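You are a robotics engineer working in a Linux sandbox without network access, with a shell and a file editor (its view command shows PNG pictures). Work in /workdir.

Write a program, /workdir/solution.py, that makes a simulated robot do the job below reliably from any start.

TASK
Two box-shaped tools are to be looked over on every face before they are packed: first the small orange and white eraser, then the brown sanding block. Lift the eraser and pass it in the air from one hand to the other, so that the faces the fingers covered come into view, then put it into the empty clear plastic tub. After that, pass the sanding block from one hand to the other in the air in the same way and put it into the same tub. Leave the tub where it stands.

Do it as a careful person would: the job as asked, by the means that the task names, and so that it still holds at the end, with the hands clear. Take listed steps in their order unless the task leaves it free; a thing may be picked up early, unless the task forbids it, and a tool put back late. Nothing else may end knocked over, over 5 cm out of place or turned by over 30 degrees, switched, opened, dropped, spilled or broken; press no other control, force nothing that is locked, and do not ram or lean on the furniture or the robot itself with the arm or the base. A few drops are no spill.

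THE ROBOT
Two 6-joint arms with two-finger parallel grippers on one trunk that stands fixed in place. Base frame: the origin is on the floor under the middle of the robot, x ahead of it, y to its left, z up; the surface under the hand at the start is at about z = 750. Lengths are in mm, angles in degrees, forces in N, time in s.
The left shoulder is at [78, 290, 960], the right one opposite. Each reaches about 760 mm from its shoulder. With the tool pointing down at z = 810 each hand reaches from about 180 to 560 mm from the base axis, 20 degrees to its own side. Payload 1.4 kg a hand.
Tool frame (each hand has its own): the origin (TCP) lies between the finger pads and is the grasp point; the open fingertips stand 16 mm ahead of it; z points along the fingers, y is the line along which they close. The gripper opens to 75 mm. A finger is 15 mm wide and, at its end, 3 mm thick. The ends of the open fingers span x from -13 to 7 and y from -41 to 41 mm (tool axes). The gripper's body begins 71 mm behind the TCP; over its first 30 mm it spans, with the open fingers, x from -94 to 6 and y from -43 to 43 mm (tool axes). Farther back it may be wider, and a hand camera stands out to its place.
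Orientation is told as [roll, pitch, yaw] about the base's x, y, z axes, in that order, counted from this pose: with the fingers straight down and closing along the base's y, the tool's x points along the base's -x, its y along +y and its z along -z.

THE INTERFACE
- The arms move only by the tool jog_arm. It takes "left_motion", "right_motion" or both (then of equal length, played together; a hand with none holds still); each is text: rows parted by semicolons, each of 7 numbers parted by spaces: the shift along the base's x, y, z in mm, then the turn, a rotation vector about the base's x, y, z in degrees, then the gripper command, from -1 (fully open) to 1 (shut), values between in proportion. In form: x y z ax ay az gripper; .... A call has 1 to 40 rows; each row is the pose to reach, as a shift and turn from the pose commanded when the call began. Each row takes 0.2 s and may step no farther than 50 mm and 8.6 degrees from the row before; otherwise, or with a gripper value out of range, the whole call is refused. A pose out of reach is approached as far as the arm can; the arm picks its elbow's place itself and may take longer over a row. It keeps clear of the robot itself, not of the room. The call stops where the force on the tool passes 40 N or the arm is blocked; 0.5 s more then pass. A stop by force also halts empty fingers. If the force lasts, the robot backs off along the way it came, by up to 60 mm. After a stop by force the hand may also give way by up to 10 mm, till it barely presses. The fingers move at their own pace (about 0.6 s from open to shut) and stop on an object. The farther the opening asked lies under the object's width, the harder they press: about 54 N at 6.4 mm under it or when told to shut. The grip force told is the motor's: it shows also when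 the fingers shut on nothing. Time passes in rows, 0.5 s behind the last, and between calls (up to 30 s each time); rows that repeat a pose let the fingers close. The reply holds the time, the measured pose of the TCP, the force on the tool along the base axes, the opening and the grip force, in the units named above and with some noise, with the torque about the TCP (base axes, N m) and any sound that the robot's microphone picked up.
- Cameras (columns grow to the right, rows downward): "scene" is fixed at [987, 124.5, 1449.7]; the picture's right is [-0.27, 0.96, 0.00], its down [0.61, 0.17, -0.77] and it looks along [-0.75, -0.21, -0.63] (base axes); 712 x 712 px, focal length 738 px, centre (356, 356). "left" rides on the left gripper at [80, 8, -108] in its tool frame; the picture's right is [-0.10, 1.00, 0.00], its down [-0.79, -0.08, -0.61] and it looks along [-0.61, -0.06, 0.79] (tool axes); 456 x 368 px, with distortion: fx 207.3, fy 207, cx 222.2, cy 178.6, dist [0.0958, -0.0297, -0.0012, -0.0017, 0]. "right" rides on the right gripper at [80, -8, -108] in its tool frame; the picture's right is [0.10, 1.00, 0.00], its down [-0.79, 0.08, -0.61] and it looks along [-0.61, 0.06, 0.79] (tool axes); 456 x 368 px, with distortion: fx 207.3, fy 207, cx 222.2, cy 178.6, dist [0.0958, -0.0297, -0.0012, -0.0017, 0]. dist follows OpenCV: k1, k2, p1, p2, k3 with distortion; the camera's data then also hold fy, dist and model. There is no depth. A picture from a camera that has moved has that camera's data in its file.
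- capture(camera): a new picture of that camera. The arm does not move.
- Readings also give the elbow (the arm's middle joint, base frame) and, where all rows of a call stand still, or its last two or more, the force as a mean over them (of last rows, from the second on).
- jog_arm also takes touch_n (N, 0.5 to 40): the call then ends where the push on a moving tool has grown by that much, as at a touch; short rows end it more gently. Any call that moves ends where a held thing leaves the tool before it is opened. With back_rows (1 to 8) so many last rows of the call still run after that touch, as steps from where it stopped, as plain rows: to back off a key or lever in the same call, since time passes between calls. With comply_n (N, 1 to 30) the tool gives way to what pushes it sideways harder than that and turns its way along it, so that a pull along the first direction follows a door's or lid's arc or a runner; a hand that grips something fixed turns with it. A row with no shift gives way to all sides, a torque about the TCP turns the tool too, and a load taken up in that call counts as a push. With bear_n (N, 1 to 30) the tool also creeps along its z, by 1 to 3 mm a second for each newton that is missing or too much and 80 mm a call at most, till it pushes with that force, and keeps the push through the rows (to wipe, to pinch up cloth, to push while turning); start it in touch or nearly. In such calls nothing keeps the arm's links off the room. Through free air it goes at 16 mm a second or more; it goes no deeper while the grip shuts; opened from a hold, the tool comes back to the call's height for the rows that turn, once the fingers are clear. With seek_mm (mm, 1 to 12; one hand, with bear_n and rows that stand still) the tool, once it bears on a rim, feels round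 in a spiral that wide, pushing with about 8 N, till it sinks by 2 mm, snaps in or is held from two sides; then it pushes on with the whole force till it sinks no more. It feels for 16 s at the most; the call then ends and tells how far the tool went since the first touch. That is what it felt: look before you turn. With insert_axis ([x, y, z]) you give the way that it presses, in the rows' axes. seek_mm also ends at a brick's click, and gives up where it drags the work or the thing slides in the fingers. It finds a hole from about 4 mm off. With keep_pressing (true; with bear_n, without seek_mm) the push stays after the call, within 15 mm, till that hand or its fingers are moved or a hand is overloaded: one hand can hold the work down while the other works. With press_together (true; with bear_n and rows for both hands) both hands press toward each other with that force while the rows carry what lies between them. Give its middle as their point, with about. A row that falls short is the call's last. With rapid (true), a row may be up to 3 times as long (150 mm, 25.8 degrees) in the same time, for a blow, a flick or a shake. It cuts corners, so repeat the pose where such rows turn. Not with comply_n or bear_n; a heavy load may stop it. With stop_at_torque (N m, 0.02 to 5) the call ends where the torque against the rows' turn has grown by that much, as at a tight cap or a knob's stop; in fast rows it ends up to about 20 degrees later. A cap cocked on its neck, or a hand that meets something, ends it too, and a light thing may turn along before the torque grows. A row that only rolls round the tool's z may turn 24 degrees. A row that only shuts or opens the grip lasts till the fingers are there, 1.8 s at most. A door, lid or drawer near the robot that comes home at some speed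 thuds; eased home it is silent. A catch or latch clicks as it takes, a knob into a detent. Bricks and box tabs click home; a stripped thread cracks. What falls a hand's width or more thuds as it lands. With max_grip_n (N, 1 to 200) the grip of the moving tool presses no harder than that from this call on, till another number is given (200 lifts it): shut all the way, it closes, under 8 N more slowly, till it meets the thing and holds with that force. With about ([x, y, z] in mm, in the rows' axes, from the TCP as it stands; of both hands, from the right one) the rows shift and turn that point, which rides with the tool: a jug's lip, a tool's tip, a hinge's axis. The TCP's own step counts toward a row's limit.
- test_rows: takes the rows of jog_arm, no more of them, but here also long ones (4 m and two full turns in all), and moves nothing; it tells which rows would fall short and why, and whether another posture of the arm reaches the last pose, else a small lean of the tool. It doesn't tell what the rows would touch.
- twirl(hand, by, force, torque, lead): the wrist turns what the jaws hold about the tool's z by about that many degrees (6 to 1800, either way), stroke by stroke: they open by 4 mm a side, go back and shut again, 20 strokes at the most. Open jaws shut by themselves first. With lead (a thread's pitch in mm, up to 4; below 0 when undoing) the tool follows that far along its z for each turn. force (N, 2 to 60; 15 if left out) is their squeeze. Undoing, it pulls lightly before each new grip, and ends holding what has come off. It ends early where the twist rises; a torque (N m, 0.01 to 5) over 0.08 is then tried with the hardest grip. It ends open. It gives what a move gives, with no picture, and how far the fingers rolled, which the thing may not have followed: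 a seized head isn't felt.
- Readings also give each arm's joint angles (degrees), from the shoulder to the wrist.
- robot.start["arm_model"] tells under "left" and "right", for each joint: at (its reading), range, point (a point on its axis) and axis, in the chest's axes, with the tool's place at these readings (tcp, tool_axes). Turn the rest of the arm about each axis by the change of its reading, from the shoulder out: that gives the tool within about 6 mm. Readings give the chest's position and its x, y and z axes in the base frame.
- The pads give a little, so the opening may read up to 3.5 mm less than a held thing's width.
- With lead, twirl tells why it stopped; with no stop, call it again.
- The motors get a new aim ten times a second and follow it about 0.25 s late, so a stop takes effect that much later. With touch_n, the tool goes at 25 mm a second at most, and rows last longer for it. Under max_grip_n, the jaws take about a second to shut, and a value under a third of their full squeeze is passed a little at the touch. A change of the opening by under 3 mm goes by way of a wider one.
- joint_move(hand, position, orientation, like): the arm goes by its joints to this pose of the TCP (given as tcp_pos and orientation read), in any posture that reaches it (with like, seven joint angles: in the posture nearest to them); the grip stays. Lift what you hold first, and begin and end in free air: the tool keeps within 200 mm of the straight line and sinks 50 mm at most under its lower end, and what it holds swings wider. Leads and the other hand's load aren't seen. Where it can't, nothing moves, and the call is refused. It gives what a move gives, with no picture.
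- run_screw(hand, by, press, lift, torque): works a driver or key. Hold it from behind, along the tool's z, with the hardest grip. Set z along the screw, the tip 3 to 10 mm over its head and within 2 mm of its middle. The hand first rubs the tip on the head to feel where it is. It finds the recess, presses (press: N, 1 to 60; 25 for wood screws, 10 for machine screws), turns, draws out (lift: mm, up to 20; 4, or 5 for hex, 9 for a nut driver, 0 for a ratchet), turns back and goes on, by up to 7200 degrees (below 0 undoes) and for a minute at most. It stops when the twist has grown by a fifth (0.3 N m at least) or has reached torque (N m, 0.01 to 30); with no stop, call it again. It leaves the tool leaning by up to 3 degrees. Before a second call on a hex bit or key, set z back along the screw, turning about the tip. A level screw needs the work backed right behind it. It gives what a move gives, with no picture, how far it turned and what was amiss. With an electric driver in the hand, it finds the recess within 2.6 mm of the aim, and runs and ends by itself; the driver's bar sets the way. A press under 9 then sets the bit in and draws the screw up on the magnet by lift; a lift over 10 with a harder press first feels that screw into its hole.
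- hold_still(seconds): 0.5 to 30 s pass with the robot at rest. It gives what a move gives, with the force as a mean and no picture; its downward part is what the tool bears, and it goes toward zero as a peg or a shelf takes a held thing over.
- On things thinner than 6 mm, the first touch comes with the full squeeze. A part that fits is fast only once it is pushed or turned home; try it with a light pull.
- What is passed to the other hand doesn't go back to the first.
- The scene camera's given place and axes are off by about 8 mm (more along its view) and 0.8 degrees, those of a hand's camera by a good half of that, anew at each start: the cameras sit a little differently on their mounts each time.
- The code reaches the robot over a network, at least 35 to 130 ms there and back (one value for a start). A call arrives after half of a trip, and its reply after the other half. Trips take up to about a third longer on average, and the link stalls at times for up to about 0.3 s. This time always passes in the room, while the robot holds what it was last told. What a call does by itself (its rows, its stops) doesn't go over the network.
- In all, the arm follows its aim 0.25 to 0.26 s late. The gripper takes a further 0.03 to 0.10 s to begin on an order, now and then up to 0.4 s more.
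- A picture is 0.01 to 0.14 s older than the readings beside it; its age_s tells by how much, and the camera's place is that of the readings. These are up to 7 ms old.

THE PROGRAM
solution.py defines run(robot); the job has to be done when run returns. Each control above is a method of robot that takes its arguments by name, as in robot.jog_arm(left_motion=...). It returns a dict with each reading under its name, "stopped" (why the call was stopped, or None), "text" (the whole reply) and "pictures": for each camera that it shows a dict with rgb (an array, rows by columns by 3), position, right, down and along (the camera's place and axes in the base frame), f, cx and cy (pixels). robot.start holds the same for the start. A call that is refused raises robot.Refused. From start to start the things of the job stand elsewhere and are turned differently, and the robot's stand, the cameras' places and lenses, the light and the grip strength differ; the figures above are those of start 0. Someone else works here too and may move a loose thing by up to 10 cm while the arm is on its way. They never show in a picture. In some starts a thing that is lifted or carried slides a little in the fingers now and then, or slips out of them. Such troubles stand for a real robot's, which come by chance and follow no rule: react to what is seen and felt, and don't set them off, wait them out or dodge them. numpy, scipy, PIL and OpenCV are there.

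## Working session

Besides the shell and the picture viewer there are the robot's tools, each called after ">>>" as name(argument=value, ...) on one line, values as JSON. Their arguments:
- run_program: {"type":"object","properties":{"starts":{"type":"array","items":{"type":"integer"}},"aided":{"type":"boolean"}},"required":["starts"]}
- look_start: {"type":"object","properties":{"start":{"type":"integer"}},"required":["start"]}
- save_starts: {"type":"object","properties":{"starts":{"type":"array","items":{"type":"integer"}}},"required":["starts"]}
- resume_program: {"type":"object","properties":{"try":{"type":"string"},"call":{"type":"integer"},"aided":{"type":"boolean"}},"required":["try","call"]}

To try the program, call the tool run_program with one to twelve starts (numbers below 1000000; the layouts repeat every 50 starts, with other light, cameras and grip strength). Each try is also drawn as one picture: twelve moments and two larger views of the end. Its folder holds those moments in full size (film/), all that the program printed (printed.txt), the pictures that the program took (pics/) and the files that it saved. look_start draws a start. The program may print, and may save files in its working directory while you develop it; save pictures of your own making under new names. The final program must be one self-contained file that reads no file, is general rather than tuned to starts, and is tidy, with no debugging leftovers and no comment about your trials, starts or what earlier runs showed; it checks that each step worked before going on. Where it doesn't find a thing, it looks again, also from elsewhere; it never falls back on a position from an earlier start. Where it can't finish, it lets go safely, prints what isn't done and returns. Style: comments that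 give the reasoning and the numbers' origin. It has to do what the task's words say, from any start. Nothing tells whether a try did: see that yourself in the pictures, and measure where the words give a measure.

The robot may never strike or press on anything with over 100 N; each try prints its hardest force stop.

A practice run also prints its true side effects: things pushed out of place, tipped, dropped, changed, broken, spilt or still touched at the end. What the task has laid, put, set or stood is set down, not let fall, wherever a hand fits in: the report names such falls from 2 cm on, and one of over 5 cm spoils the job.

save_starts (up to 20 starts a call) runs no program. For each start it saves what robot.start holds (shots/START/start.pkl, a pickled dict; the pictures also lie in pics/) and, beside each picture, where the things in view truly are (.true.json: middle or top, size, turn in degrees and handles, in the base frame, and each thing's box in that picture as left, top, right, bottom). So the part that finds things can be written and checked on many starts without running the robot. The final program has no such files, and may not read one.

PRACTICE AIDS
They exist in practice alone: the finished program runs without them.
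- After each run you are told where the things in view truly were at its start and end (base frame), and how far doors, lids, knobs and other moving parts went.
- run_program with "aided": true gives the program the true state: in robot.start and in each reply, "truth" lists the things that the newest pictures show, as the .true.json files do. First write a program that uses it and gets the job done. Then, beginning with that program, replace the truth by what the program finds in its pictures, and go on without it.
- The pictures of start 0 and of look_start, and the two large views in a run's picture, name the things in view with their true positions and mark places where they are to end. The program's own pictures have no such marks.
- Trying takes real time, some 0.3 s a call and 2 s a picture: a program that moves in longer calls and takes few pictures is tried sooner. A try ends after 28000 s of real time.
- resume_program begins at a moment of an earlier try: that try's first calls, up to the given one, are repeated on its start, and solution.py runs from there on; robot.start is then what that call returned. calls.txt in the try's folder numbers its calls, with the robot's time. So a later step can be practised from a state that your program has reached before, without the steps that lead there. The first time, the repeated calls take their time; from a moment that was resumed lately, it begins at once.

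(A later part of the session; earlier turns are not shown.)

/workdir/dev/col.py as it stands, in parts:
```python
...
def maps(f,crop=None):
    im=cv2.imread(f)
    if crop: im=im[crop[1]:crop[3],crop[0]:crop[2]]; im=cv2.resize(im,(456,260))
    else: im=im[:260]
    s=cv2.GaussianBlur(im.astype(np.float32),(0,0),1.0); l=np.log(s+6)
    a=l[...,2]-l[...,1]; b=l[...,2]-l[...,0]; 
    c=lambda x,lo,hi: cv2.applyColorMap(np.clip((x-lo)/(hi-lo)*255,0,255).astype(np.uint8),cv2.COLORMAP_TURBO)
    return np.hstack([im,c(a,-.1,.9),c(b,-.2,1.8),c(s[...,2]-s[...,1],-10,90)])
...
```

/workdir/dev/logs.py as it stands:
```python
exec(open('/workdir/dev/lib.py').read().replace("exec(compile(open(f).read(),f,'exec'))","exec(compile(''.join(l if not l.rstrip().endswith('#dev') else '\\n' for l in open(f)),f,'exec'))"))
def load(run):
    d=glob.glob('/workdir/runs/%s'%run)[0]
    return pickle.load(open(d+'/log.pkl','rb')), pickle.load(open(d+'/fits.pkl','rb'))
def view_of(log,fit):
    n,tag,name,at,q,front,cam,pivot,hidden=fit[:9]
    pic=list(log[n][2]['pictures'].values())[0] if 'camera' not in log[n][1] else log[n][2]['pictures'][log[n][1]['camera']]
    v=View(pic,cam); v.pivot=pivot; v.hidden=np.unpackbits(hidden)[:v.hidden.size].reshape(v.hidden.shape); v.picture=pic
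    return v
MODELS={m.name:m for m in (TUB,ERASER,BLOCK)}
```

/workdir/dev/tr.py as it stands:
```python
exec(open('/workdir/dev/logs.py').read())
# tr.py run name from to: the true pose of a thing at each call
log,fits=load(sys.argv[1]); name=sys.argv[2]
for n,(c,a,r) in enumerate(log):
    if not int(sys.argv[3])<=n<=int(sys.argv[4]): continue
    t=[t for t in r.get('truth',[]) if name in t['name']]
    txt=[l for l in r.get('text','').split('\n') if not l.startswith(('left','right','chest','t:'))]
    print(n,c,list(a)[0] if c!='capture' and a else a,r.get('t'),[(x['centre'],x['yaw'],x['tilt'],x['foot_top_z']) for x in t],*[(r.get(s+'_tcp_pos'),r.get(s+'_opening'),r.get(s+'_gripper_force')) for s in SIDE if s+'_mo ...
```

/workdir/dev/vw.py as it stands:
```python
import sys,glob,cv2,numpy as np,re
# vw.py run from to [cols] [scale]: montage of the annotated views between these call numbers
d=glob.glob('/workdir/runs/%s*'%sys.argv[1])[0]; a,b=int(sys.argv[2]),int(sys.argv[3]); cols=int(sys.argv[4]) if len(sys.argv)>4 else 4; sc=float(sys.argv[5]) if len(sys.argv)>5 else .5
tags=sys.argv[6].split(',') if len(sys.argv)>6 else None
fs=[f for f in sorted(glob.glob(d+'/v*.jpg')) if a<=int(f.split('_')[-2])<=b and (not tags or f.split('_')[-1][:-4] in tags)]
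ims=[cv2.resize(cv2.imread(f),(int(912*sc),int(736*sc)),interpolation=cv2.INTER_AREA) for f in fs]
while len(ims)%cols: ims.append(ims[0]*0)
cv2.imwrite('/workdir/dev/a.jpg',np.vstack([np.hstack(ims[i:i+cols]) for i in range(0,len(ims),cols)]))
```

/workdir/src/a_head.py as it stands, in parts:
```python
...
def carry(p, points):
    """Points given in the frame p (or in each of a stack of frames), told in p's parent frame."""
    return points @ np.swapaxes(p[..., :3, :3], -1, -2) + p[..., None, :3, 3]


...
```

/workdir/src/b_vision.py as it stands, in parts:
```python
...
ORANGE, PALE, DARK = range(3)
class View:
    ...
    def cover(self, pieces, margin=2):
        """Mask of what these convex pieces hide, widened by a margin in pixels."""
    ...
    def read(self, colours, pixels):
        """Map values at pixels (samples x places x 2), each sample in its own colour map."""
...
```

View /workdir/dev/a.jpg

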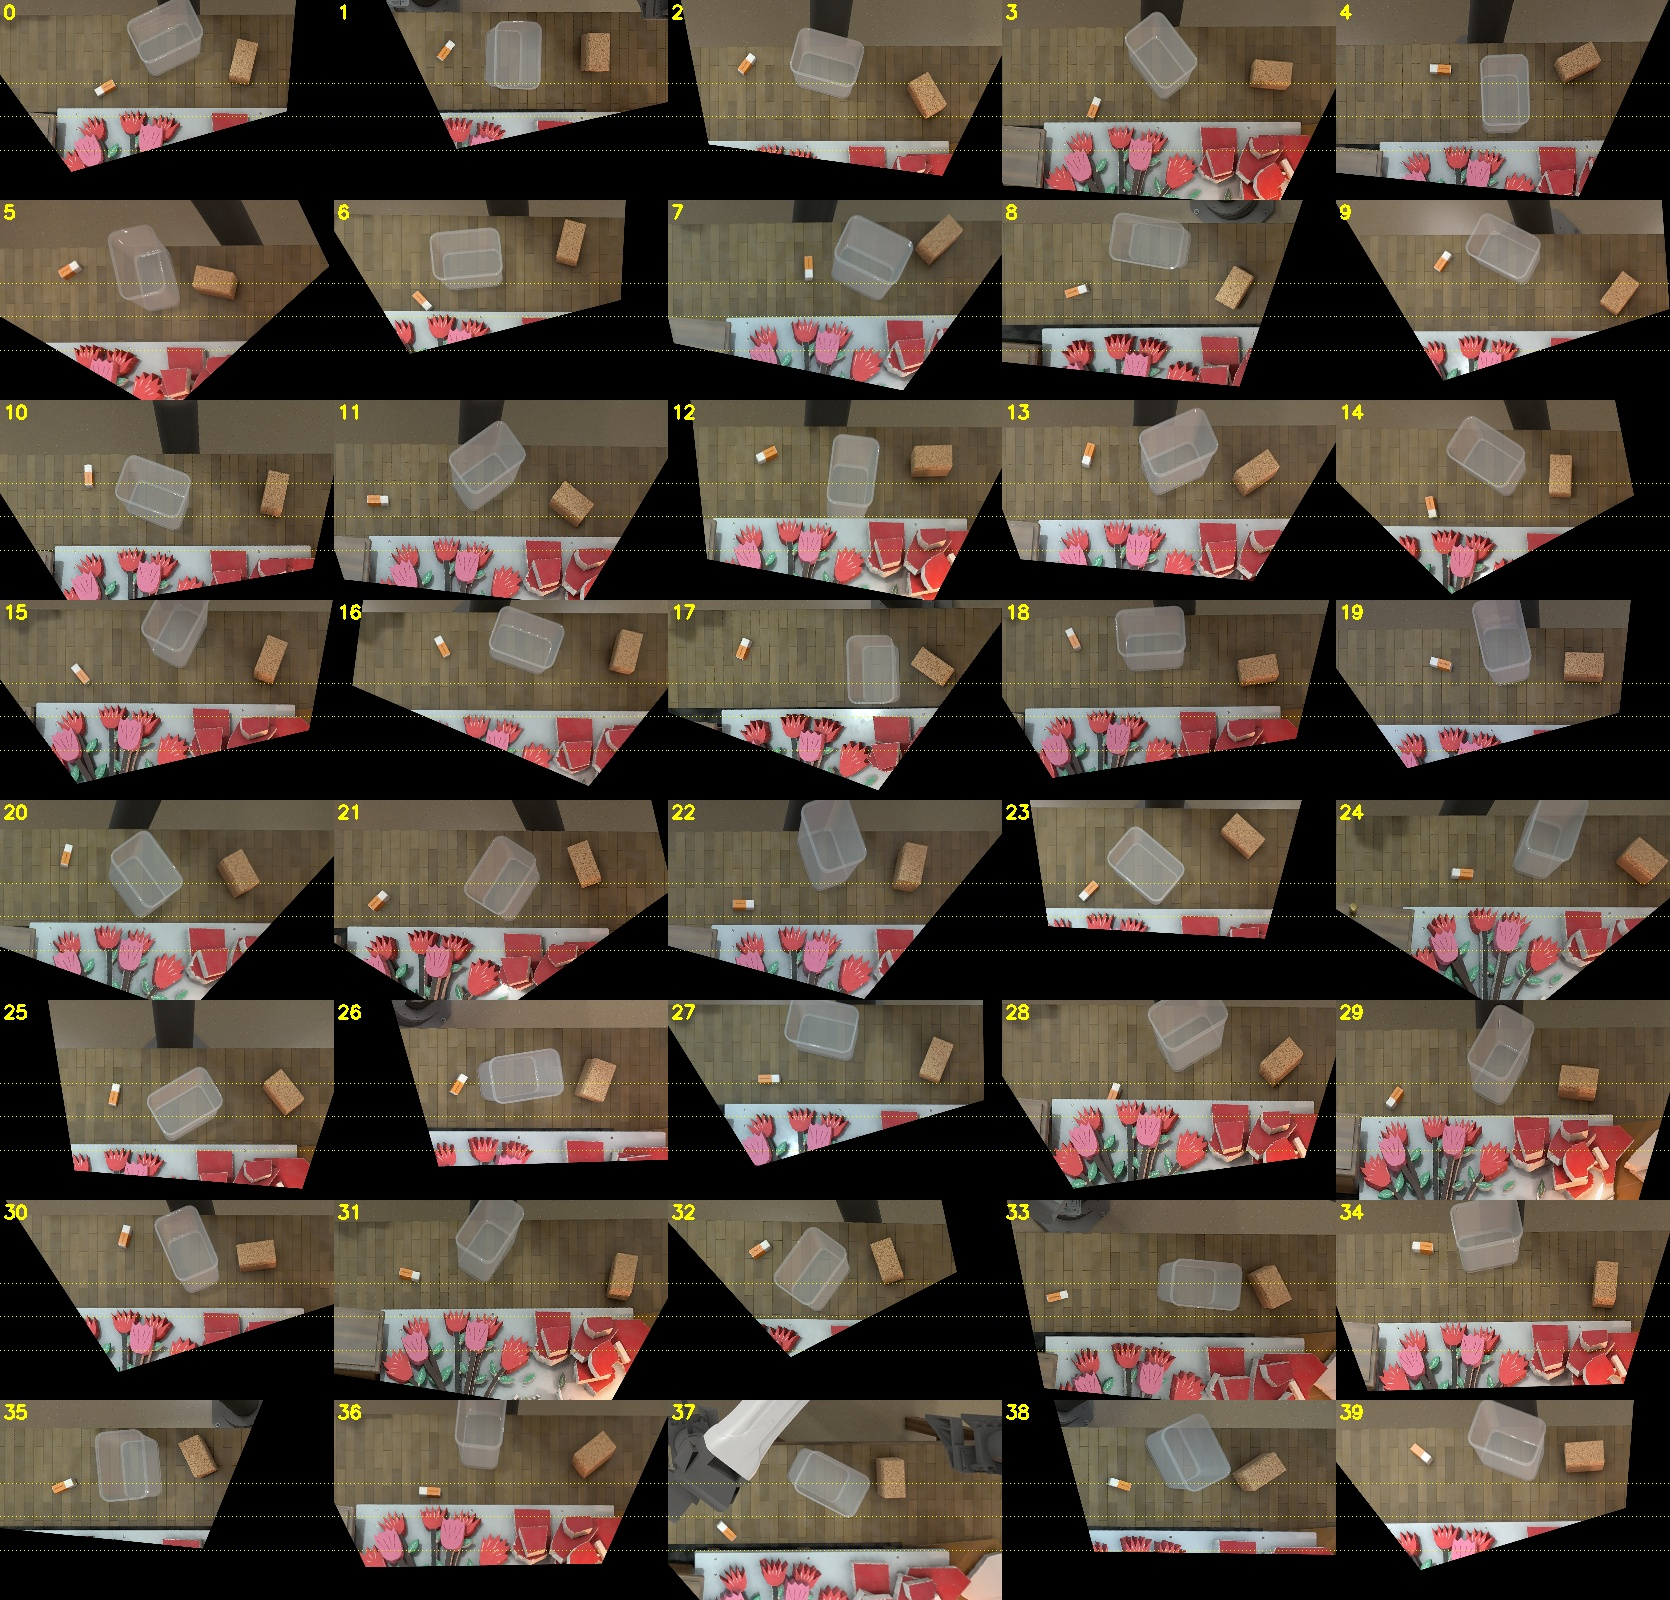

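```bash
cd /workdir && grep -v 'travel off\|  steer' runs/013_start2/notes.txt | cut -c1-170; python3 dev/tr.py 013_start2 eraser 10 30 | cut -c1-220; python3 dev/vw.py 013_start2 0 150 6 0.33 load,pass,after
```

```text
[0] left mount 0.84
[0] right mount 0.93
[3] survey tub 0.95 (array([475.7, -28.3, 750. ]), 2)
[3] survey sanding block 1.00 (array([547.1, 266.6, 765. ]), 2)
[3] survey eraser 1.00 (array([ 447.5, -263.6,  756. ]), 2)
[3] grasps [('left', np.float64(410.7), -3, 124), ('right', np.float64(0.3), 28, 98)]
[6] hover 0.99 [-10.6  -8.2   0. ] [0.4 3.1 3.4]
[6] grasp right 0.77 26.84 97.58
[9] watch eraser 1.00 [3.4 1.3 0.6] [ 0.5  0.2 -0.2]
[13] watch eraser 1.00 [ 0.7 -1.5 -0. ] [-0.3  0.1 -0. ]
[14] closed right 20.70 [20.4 -0.   8.5]
[15] TROUBLE the right hand was stopped: stopped in row 7 (right hand): the held thing left the tool; the commanded pose is now the measured one
[20] survey tub 0.95 (array([475.6, -28.3, 750. ]), 2)
[20] survey sanding block 1.00 (array([547.1, 266.6, 765. ]), 2)
[20] survey eraser 1.00 (array([ 445.5, -268.3,  756. ]), 2)
[20] grasps [('left', np.float64(390.2), -3, 130), ('right', np.float64(0.3), 28, 106)]
[23] hover 0.98 [-10.8  -8.    0.3] [1.3 2.9 3.4]
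[23] grasp right 0.69 26.91 103.36
[25] watch eraser 1.00 [ 3.  -0.4  0.3] [ 0.1  0.2 -0.2]
[27] watch eraser 1.00 [ 1.   0.5 -0.5] [ 0.2 -0.3  0.2]
[28] closed right 20.70 [20.8 -0.  10.9]
[30] load right 0.97 [20.8 -0.  10.9] [-0.   5.3  0. ] op 20.70
[30] passing 24.31 20.35 12.81 [-30.4 -12.6  25.   -0.1  -0.1   0.2] pitch -13.72 [18.   0.   5.1]
[32] load right 0.93 [20.8 -0.  10.9] [-0.   5.3  0. ] op 21.00
[35] pass 1.00 [-6.  -8.2 17.8] [ 0.9 -0.9 -0.5]
[38] watch eraser 1.00 [-0.1  1.9 -2.5] [ 0.1  0.1 -0.2]
[40] watch eraser 1.00 [ 0.8  1.8 -1. ] [ 0.1 -0.3  0.6]
[42] watch eraser 0.92 [ 0.1 -0.8 -2.2] [ 0.7  0.1 -0.6]
[45] closed left 10.90 [18.6 -0.   5.5]
[49] load left 0.98 [18.6 -0.   5.5] [-0.  13.5 -0. ] op 10.80
[49] placing 15.25 18.72 11.88 [-14.7 -27.4] [171.9 -14.2  -1.6 -13.8] 0.91 floor 4.00
[51] load left 0.91 [20.5  0.  -0.1] [  0.  -18.4   0. ] op 10.80
[51] TROUBLE the eraser has shifted in the left hand
[53] load left 0.92 [20.5  0.  -0.1] [  0.  -18.4   0. ] op 10.80
[53] placing 80.95 11.80 9.68 [-42.9 -22.9] [ -2.9  -3.3 -13.5  16.4] 0.80 floor 4.00
[55] load left 1.00 [14.7 -0.  12.9] [ 0.  10.7  0. ] op 10.80
[55] TROUBLE the eraser has shifted in the left hand
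[57] load left 1.00 [14.7 -0.  12.9] [ 0.  10.7  0. ] op 10.80
[57] placing 14.72 15.27 11.83 [ -6.6 -28.3] [172.1 -12.9  -2.5 -12.1] 1.00 floor 4.00
[59] load left 0.88 [14.7 -0.  12.9] [ 0.  10.7  0. ] op 10.80
[59] tub 0.92 [-3.5  8.6 -6.9] [ 2.2  4.8 -1.9]
[59] placing 21.63 14.47 11.84 [-11.7 -27.9] [172.4  17.3  -2.5 -15.6] 1.00 floor 4.00
[61] load left 0.88 [14.7 -0.  12.9] [ 0.  10.7  0. ] op 10.80
[61] watch tub 0.92 [ 2.8 -2.   1.2] [-0.2  0.1  0. ]
[65] load left 0.92 [14.7 -0.  12.9] [ 0.  10.7  0. ] op 10.80
[65] watch tub 0.98 [ 6.  -3.   1.3] [ 0.5 -0.6 -0. ]
[69] after 0.89 0.93 [-11.1 -31.2  18.1] [-11.7 -27.9  17.5] 1
[71] survey tub 0.93 (array([475.7, -28.2, 750. ]), 2)
[71] survey sanding block 0.99 (array([547.1, 266.7, 765. ]), 2)
[71] grasps [('left', np.float64(4.2), 26, 131), ('right', np.float64(10.0), 23, 194)]
[74] hover 1.00 [-10.6  -2.4  -6.2] [-1.3  6.1 -2.3]
[74] grasp left 6.80 24.91 125.85
[77] watch sanding block 0.91 [7.9 2.8 2.5] [ 0.6 -1.1  0.4]
[81] watch sanding block 0.76 [2.7 0.2 0.8] [ 0.4 -0.2  0.2]
[82] closed left 61.40 [27.2 -0.  -3.1]
[84] load left 0.73 [27.2 -0.  -3.1] [ 0.  19.3  0. ] op 61.40
[84] passing 45.88 16.68 12.45 [-46.3   2.2  31.3   0.2  -0.1  -0.2] pitch -15.72 [34.9 -0.   0.9]
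[86] load left 0.77 [27.2 -0.  -3.1] [ 0.  19.3  0. ] op 61.40
[89] pass 0.93 [-27.5   6.1  22.3] [-2.1  0.5  4.9]
[92] watch sanding block 0.99 [-0.6  0.7 -2.9] [-3.2 -0.3  0.7]
[94] watch sanding block 0.98 [-0.6  2.7 -1.9] [-0.6  0.3  0.6]
[96] watch sanding block 0.73 [ 2.5 -0.  -1.4] [ 2.  -0.7  0.9]
[100] closed right 29.60 [34.5 -0.   1.4]
[104] load right 0.94 [34.5 -0.   1.4] [ 0.  15.5  0. ] op 29.50
[104] placing 0.98 26.30 11.95 [-2.2 14.4] [-13.5  18.5  -1.9   2.2] 1.00 floor 4.00
[106] load right 0.80 [34.5 -0.   1.4] [ 0.  15.5  0. ] op 29.40
[106] tub 0.90 [  2.8 -13.6  -2.9] [-0.2 -0.6  4.5]
[106] placing 0.41 27.24 11.98 [-2.2 14.4] [-12.8  -4.1  -1.2   1. ] 1.00 floor 4.00
[110] load right 0.83 [39.8  0.   3.1] [ 0.   8.5 -0. ] op 29.20
[110] TROUBLE the sanding block has shifted in the right hand
[113] load right 0.83 [39.8  0.   3.1] [ 0.   8.5 -0. ] op 29.20
[113] placing 6.33 20.31 11.90 [-10.4  12.2] [-1.8  9.3 -5.2  4.8] 1.00 floor 4.00
[115] load right 0.82 [39.8  0.   3.1] [ 0.   8.5 -0. ] op 29.20
[115] tub 0.85 [  2.  -14.5  -0.9] [-0.2 -0.8  4.1]
[115] placing 3.83 22.16 12.02 [-11.6   9.5] [-1.6  5.6 -3.2  4.7] 1.00 floor 4.00
[120] load right 0.76 [39.8  0.   3.1] [ 0.   8.5 -0. ] op 29.20
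[120] watch tub 1.00 [0.1 1.4 1.1] [-1.3  0.1 -0.7]
[124] load right 0.81 [39.8  0.   3.1] [ 0.   8.5 -0. ] op 29.20
[124] watch tub 1.00 [0.8 0.3 0.1] [-0.   0.2  0.1]
[128] load right 0.93 [52.9  0.   1.3] [ 0.   8.6 -0. ] op 29.20
[128] TROUBLE the sanding block has shifted in the right hand
[131] load right 0.84 [52.9  0.   1.3] [ 0.   8.6 -0. ] op 29.20
[131] placing 8.56 18.28 11.85 [-9.3  9.6] [  1.  -16.6  -5.1   6.8] 1.00 floor 4.00
[133] load right 0.79 [52.9  0.   1.3] [ 0.   8.6 -0. ] op 29.20
[133] tub 0.82 [  3.7 -13.4  -1.3] [-0.4 -0.8  4.1]
[133] placing 5.78 20.98 11.99 [-10.8  12.2] [ -2.4 -23.5  -4.4   5.6] 1.00 floor 4.00
[136] load right 0.86 [52.9  0.   1.3] [ 0.   8.6 -0. ] op 29.20
[136] watch tub 0.98 [ 0.9 -1.4  0.9] [-1.4  0.2 -1. ]
[138] load right 0.90 [52.9  0.   1.3] [ 0.   8.6 -0. ] op 29.20
[138] watch tub 0.94 [-0.3  3.1  1.8] [ 0.1 -0.   0.4]
[142] after 0.97 1.00 [ 6.4 10.  36.3] [-10.8  12.2  40.5] 1
10 jog_arm right_motion 27.5 [([445.0, -271.0, 756.0], 143.0, 0, [750.0, 762.0])] ([454.0, -282.4, 766.5], 46.1, 0.0) 
11 jog_arm right_motion 28.3 [([445.0, -271.0, 756.0], 143.0, 0, [750.0, 762.0])] ([458.2, -279.8, 768.7], 46.1, 0.0) 
12 jog_arm right_motion 29.2 [([445.0, -271.0, 756.0], 143.0, 0, [750.0, 762.0])] ([457.7, -282.7, 766.1], 46.1, 0.1) 
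13 capture {'camera': 'right'} None [([445.0, -271.0, 756.0], 143.0, 0, [750.0, 762.0])]  taken
14 jog_arm right_motion 31.1 [([444.0, -272.0, 756.0], 142.0, 0, [750.0, 762.0])] ([455.7, -282.5, 765.7], 20.7, 57.9) 
15 jog_arm right_motion 33.3 [([443.0, -276.0, 756.0], 139.0, 0, [750.0, 762.0])] ([444.3, -280.7, 858.4], 0.0, 44.6) stopped in row 7 (right hand): the held thing left the tool; the commanded pose is now the measured on
16 hold_still seconds 35.0 [([443.0, -276.0, 756.0], 139.0, 0, [750.0, 762.0])] 
17 jog_arm right_motion 36.2 [([443.0, -276.0, 756.0], 139.0, 0, [750.0, 762.0])] ([444.2, -280.9, 858.3], 19.9, 0.1) 
18 jog_arm right_motion 37.4 [([443.0, -276.0, 756.0], 139.0, 0, [750.0, 762.0])] ([441.8, -278.9, 865.3], 19.9, 0.0) 
19 jog_arm right_motion 39.6 [([443.0, -276.0, 756.0], 139.0, 0, [750.0, 762.0])] ([305.7, -458.9, 985.6], 19.9, 0.1) 
20 capture {'camera': 'scene'} None [([443.0, -276.0, 756.0], 139.0, 0, [750.0, 762.0])]  taken
21 jog_arm right_motion 54.3 [([443.0, -276.0, 756.0], 139.0, 0, [750.0, 762.0])] ([304.6, -458.6, 985.9], 46.0, 0.1) 
22 jog_arm right_motion 56.5 [([443.0, -276.0, 756.0], 139.0, 0, [750.0, 762.0])] ([449.4, -277.5, 881.1], 46.0, 0.0) 
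23 capture {'camera': 'right'} None [([443.0, -276.0, 756.0], 139.0, 0, [750.0, 762.0])]  taken
24 jog_arm right_motion 60.4 [([443.0, -276.0, 756.0], 139.0, 0, [750.0, 762.0])] ([453.8, -287.9, 789.4], 46.0, 0.0) 
25 capture {'camera': 'right'} None [([443.0, -276.0, 756.0], 139.0, 0, [750.0, 762.0])]  taken
26 jog_arm right_motion 62.0 [([443.0, -276.0, 756.0], 139.0, 0, [750.0, 762.0])] ([455.0, -288.2, 767.7], 46.0, 0.1) 
27 capture {'camera': 'right'} None [([443.0, -276.0, 756.0], 139.0, 0, [750.0, 762.0])]  taken
28 jog_arm right_motion 63.9 [([442.0, -276.0, 756.0], 139.0, 0, [750.0, 762.0])] ([454.1, -288.5, 766.5], 20.7, 58.2) 
29 jog_arm right_motion 66.0 [([427.0, -275.0, 853.0], 138.0, 2, [847.0, 860.0])] ([439.6, -285.8, 864.8], 20.7, 58.4) 
30 capture {'camera': 'right'} None [([427.0, -275.0, 853.0], 138.0, 2, [847.0, 860.0])]  taken
```

View /workdir/dev/a.jpg

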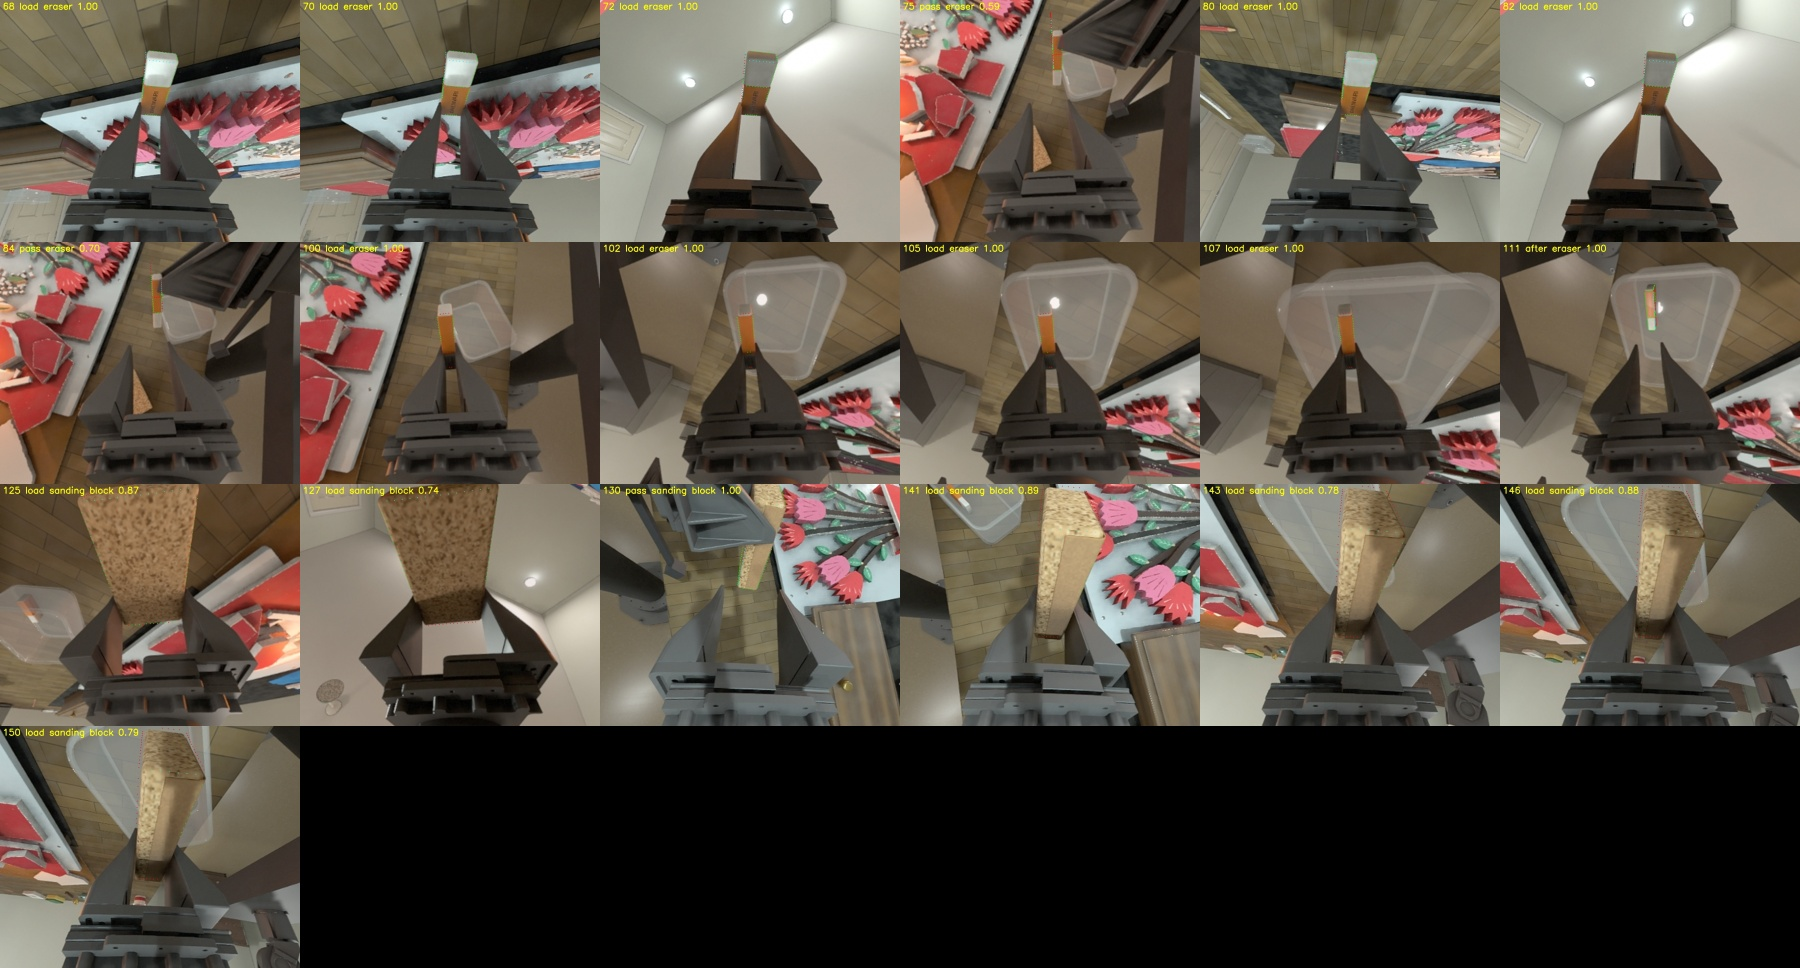

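```bash
cd /workdir && sed -i "s#d=glob.glob('/workdir/runs/%s\*'%sys.argv\[1\])\[0\]#d='/workdir/runs/'+sys.argv[1]#" dev/vw.py && python3 dev/vw.py 013_start2 45 150 6 0.35 load,after; python3 dev/tr.py 013_start2 eraser 45 70 | cut -c1-180 | grep -v capture;  python3 dev/tr.py 013_start2 block 100 143 | cut -c1-180 | grep -v capture
```

```text
45 jog_arm left_motion 86.8 [([463.0, 200.0, 978.0], 96.0, 96, [945.0, 1010.0])] ([464.9, 212.7, 970.3], 10.9, 57.6) 
46 jog_arm right_motion 88.1 [([464.0, 200.0, 978.0], 96.0, 96, [945.0, 1010.0])] ([461.7, 188.9, 985.1], 42.4, 0.1) 
47 jog_arm right_motion 89.7 [([464.0, 200.0, 978.0], 96.0, 96, [945.0, 1010.0])] ([396.4, 175.2, 965.6], 42.4, 0.0) 
48 jog_arm right_motion 95.6 [([464.0, 200.0, 978.0], 96.0, 96, [945.0, 1010.0])] ([297.2, -461.7, 983.2], 42.4, 0.0) 
50 jog_arm left_motion 103.9 [([475.0, -25.0, 882.0], -111.0, 72, [868.0, 897.0])] ([476.0, -27.0, 887.6], 10.8, 57.6) 
52 hold_still seconds 106.3 [([475.0, -25.0, 882.0], -112.0, 72, [868.0, 897.0])] 
54 jog_arm left_motion 114.3 [([462.0, -73.0, 892.0], 66.0, 111, [871.0, 913.0])] ([471.0, -45.7, 889.2], 10.8, 58.0) 
56 hold_still seconds 116.9 [([462.0, -73.0, 891.0], 66.0, 111, [870.0, 912.0])] 
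58 jog_arm left_motion 124.5 [([484.0, -10.0, 884.0], -110.0, 73, [871.0, 898.0])] ([485.1, -13.0, 889.9], 10.8, 57.5) 
60 jog_arm left_motion 128.9 [([484.0, -20.0, 853.0], -113.0, 75, [840.0, 866.0])] ([485.1, -23.6, 859.1], 10.8, 57.9) 
62 jog_arm left_motion 132.2 [([495.0, -44.0, 796.0], -113.0, 75, [782.0, 809.0])] ([496.9, -47.4, 801.6], 10.8, 58.3) 
63 jog_arm left_motion 133.4 [([494.0, -43.0, 792.0], -113.0, 75, [779.0, 805.0])] ([497.0, -44.1, 799.0], 10.8, 57.7) 
64 jog_arm left_motion 134.6 [([493.0, -43.0, 795.0], -113.0, 75, [782.0, 808.0])] ([495.7, -46.5, 801.9], 10.8, 57.5) 
66 jog_arm left_motion 136.5 [([497.0, -54.0, 770.0], -113.0, 74, [757.0, 783.0])] ([500.2, -57.3, 776.9], 10.8, 58.4) 
67 jog_arm left_motion 137.8 [([501.0, -56.0, 765.0], -114.0, 90, [754.0, 776.0])] ([500.3, -57.5, 776.6], 23.5, 0.2) 
68 jog_arm left_motion 140.6 [([498.0, -54.0, 765.0], -116.0, 90, [754.0, 776.0])] ([483.2, -22.9, 875.3], 23.5, 0.0) 
70 jog_arm left_motion 146.1 [([498.0, -54.0, 765.0], -116.0, 90, [754.0, 776.0])] ([303.2, 461.2, 982.5], 23.5, 0.1) 
100 jog_arm right_motion 187.3 [([419.0, -210.0, 988.0], -120.0, 83, [924.0, 1052.0])] ([409.6, -225.0, 962.5], 29.6, 57.6) 
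101 jog_arm left_motion 188.5 [([418.0, -211.0, 988.0], -119.0, 83, [924.0, 1052.0])] ([446.2, -198.0, 993.6], 74.9, 0.0) 
102 jog_arm left_motion 190.2 [([417.0, -210.0, 988.0], -118.0, 83, [923.0, 1052.0])] ([379.5, -184.9, 972.5], 74.9, 0.1) 
103 jog_arm left_motion 196.2 [([421.0, -213.0, 986.0], -117.0, 84, [922.0, 1050.0])] ([298.1, 459.8, 982.0], 74.9, 0.1) 
105 jog_arm right_motion 204.8 [([431.0, -49.0, 908.0], 58.0, 90, [870.0, 945.0])] ([451.2, -25.6, 916.3], 29.4, 55.7) 
107 jog_arm right_motion 210.1 [([442.0, -63.0, 887.0], 63.0, 89, [849.0, 925.0])] ([460.1, -38.8, 895.3], 29.4, 55.0) 
108 jog_arm right_motion 211.5 [([447.0, -59.0, 871.0], 64.0, 88, [830.0, 913.0])] ([463.2, -32.5, 882.2], 29.2, 54.9) 
109 jog_arm right_motion 212.4 [([446.0, -59.0, 870.0], 64.0, 88, [828.0, 911.0])] ([463.9, -34.3, 880.8], 29.2, 53.9) 
111 hold_still seconds 214.9 [([446.0, -59.0, 870.0], 64.0, 88, [828.0, 911.0])] 
112 jog_arm right_motion 215.8 [([439.0, -64.0, 869.0], 63.0, 89, [830.0, 909.0])] ([457.4, -39.0, 880.6], 29.2, 54.5) 
114 jog_arm right_motion 220.2 [([442.0, -51.0, 914.0], 69.0, 85, [874.0, 954.0])] ([456.2, -22.8, 924.4], 29.2, 54.2) 
116 jog_arm right_motion 224.4 [([444.0, -59.0, 902.0], 75.0, 84, [864.0, 941.0])] ([457.2, -31.4, 911.7], 29.2, 54.4) 
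117 jog_arm right_motion 225.9 [([447.0, -59.0, 873.0], 74.0, 84, [836.0, 910.0])] ([458.9, -30.9, 881.4], 29.2, 55.1) 
118 jog_arm right_motion 226.9 [([448.0, -60.0, 872.0], 74.0, 84, [835.0, 910.0])] ([460.9, -32.0, 881.6], 29.2, 53.8) 
119 jog_arm right_motion 228.0 [([451.0, -58.0, 880.0], 74.0, 84, [842.0, 919.0])] ([462.5, -28.3, 890.0], 29.2, 53.9) 
121 jog_arm right_motion 230.0 [([451.0, -55.0, 881.0], 74.0, 83, [843.0, 918.0])] ([462.3, -25.6, 889.3], 29.2, 54.5) 
122 jog_arm right_motion 230.9 [([448.0, -55.0, 875.0], 74.0, 84, [838.0, 911.0])] ([459.7, -25.5, 883.7], 29.2, 54.5) 
123 jog_arm right_motion 231.9 [([450.0, -53.0, 876.0], 73.0, 84, [839.0, 913.0])] ([462.5, -24.3, 884.7], 29.2, 53.8) 
125 jog_arm right_motion 235.7 [([458.0, -44.0, 820.0], 74.0, 84, [783.0, 857.0])] ([469.7, -13.8, 828.7], 29.2, 54.8) 
126 jog_arm right_motion 236.5 [([457.0, -45.0, 814.0], 74.0, 84, [778.0, 850.0])] ([468.9, -14.5, 822.6], 29.2, 54.4) 
127 jog_arm right_motion 237.6 [([459.0, -43.0, 814.0], 74.0, 84, [778.0, 851.0])] ([472.0, -14.4, 823.8], 29.2, 54.0) 
129 hold_still seconds 239.9 [([459.0, -43.0, 815.0], 74.0, 84, [778.0, 851.0])] 
130 jog_arm right_motion 241.7 [([444.0, -58.0, 900.0], 75.0, 84, [862.0, 938.0])] ([457.4, -30.7, 909.8], 29.2, 54.4) 
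132 jog_arm right_motion 246.0 [([444.0, -40.0, 911.0], 74.0, 83, [870.0, 951.0])] ([456.2, -11.4, 921.5], 29.2, 54.1) 
134 jog_arm right_motion 251.7 [([447.0, -42.0, 884.0], 74.0, 83, [844.0, 923.0])] ([460.1, -15.1, 893.6], 29.2, 54.1) 
135 jog_arm right_motion 252.5 [([448.0, -43.0, 878.0], 74.0, 83, [838.0, 917.0])] ([461.4, -15.6, 887.3], 29.2, 53.9) 
137 jog_arm right_motion 255.7 [([460.0, -31.0, 818.0], 73.0, 83, [780.0, 856.0])] ([472.6, -1.5, 827.1], 29.2, 54.0) 
139 jog_arm right_motion 258.1 [([465.0, -25.0, 792.0], 73.0, 83, [754.0, 831.0])] ([477.0, 5.6, 801.6], 29.2, 54.2) 
140 jog_arm right_motion 259.3 [([469.0, -26.0, 785.0], 73.0, 90, [754.0, 816.0])] ([478.9, 7.1, 802.2], 42.0, 0.0) 
141 jog_arm right_motion 261.6 [([467.0, -26.0, 785.0], 73.0, 90, [754.0, 816.0])] ([456.4, -15.4, 899.8], 42.0, 0.1) 
143 hold_still seconds 263.9 [([467.0, -26.0, 785.0], 73.0, 90, [754.0, 816.0])] 
```

View /workdir/dev/a.jpg

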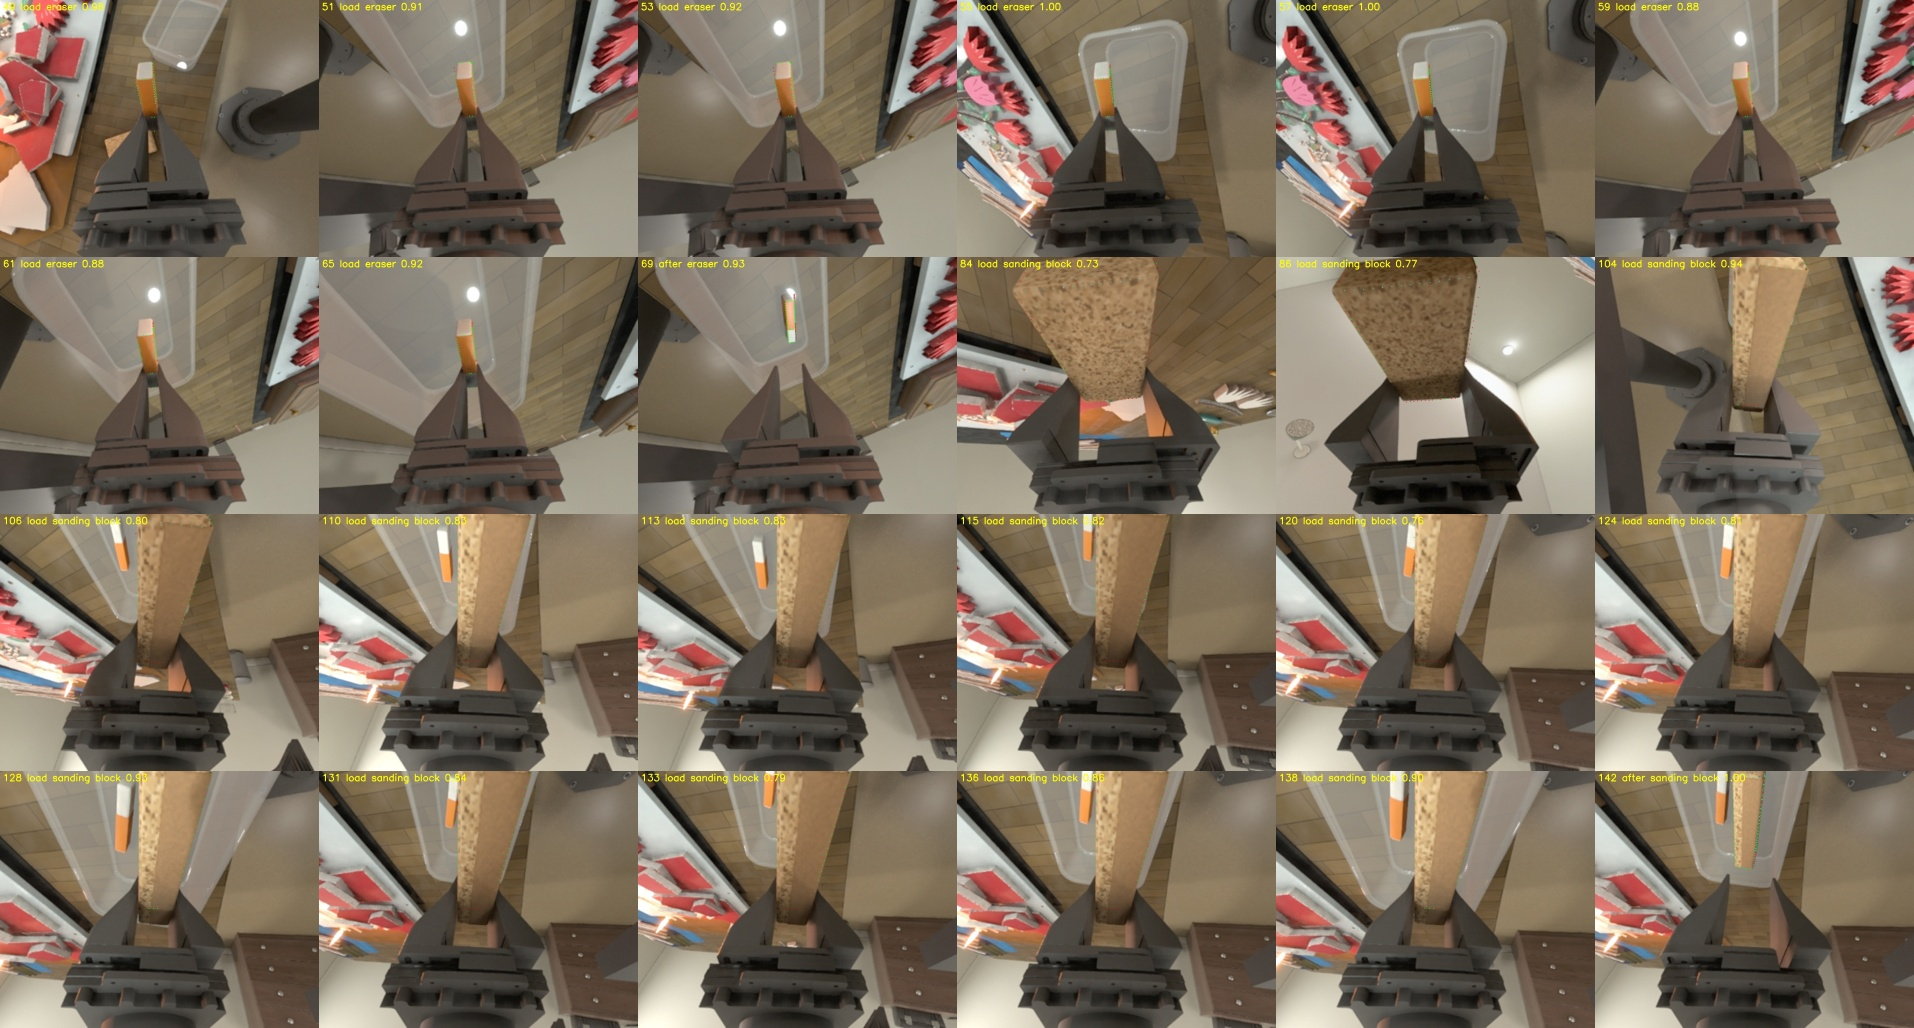

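```bash
cd /workdir && cat > dev/t_same.py <<'E'
exec(open('/workdir/dev/logs.py').read())
def grain(v,c):
    return cv2.Sobel(cv2.GaussianBlur(np.log(v.maps[c]+10) if c!=DARK else np.log(265-v.maps[c]),(0,0),0.8),cv2.CV_32F,0,1)
for run in sys.argv[1:]:
    log,fits=load(run); prev=None
    for f in fits:
        if f[1]!='load': continue
        v=view_of(log,f); side=log[f[0]][1]['camera']; m=MODELS[f[2]]
        mask=(cv2.erode(v.cover([carry(f[3],m.corners)],0),np.ones((5,5)))>0)&(v.hidden==0)
        if prev and prev[1]==(side,m):
            k=mask&prev[2]
            print(run,f[0],side,m.name,k.sum(),' '.join('%.2f'%np.corrcoef(grain(v,c)[k],grain(prev[0],c)[k])[0,1] for c in (ORANGE,PALE,DARK)))
        prev=(v,(side,m),mask)
E
python3 dev/t_same.py 013_start1 013_start2 013_start28 010_start2
```

```text
013_start1 17 right eraser 3278 0.89 0.84 0.69
013_start1 32 left eraser 1525 0.97 0.86 0.75
013_start1 36 left eraser 1525 0.99 0.99 0.98
013_start1 39 left eraser 1525 0.99 0.96 0.89
013_start1 59 left sanding block 25527 0.31 0.27 0.14
013_start1 75 right sanding block 14335 0.57 0.64 0.57
013_start1 77 right sanding block 14335 0.81 0.98 0.98
013_start1 79 right sanding block 14335 0.85 0.95 0.95
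013_start2 32 right eraser 2991 0.85 0.43 0.10
013_start2 51 left eraser 1578 0.56 0.84 0.82
013_start2 53 left eraser 1692 0.99 1.00 1.00
013_start2 55 left eraser 1390 0.85 0.94 0.91
013_start2 57 left eraser 1416 1.00 1.00 1.00
013_start2 59 left eraser 1416 0.85 0.92 0.87
013_start2 61 left eraser 1416 0.99 0.98 0.97
013_start2 65 left eraser 1416 0.99 0.97 0.93
013_start2 86 left sanding block 31018 0.70 0.56 0.53
013_start2 106 right sanding block 15824 0.72 0.93 0.93
013_start2 110 right sanding block 14655 0.20 -0.01 0.03
013_start2 113 right sanding block 14682 0.85 0.96 0.97
013_start2 115 right sanding block 14682 0.73 0.94 0.94
013_start2 120 right sanding block 14682 0.59 0.91 0.93
013_start2 124 right sanding block 14682 0.84 0.97 0.98
013_start2 128 right sanding block 14092 0.76 0.96 0.97
013_start2 131 right sanding block 14092 0.70 0.95 0.95
013_start2 133 right sanding block 14092 0.62 0.93 0.97
013_start2 136 right sanding block 14092 0.74 0.97 0.98
013_start2 138 right sanding block 14092 0.81 0.97 0.97
013_start28 70 right eraser 3523 1.00 1.00 1.00
013_start28 72 right eraser 3523 0.78 0.64 0.36
013_start28 80 right eraser 3487 0.76 0.71 0.43
013_start28 82 right eraser 3487 0.78 0.71 0.42
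013_start28 102 left eraser 1466 0.94 0.86 0.53
013_start28 105 left eraser 1466 0.97 0.95 0.92
013_start28 107 left eraser 1466 0.99 0.91 0.80
013_start28 127 left sanding block 27229 0.54 0.75 0.69
013_start28 143 right sanding block 15913 0.71 0.49 0.42
013_start28 146 right sanding block 15913 0.92 0.93 0.93
013_start28 150 right sanding block 15913 0.94 0.95 0.95
013_start28 153 right sanding block 15913 0.92 0.98 0.98
010_start2 17 right eraser 2257 0.89 0.21 -0.36
010_start2 37 left eraser 1427 0.27 0.30 0.42
010_start2 41 left eraser 1428 0.99 0.94 0.92
010_start2 45 left eraser 1411 0.99 0.99 0.99
010_start2 49 left eraser 1367 0.98 0.97 0.93
010_start2 54 left eraser 1375 0.97 0.90 0.70
```

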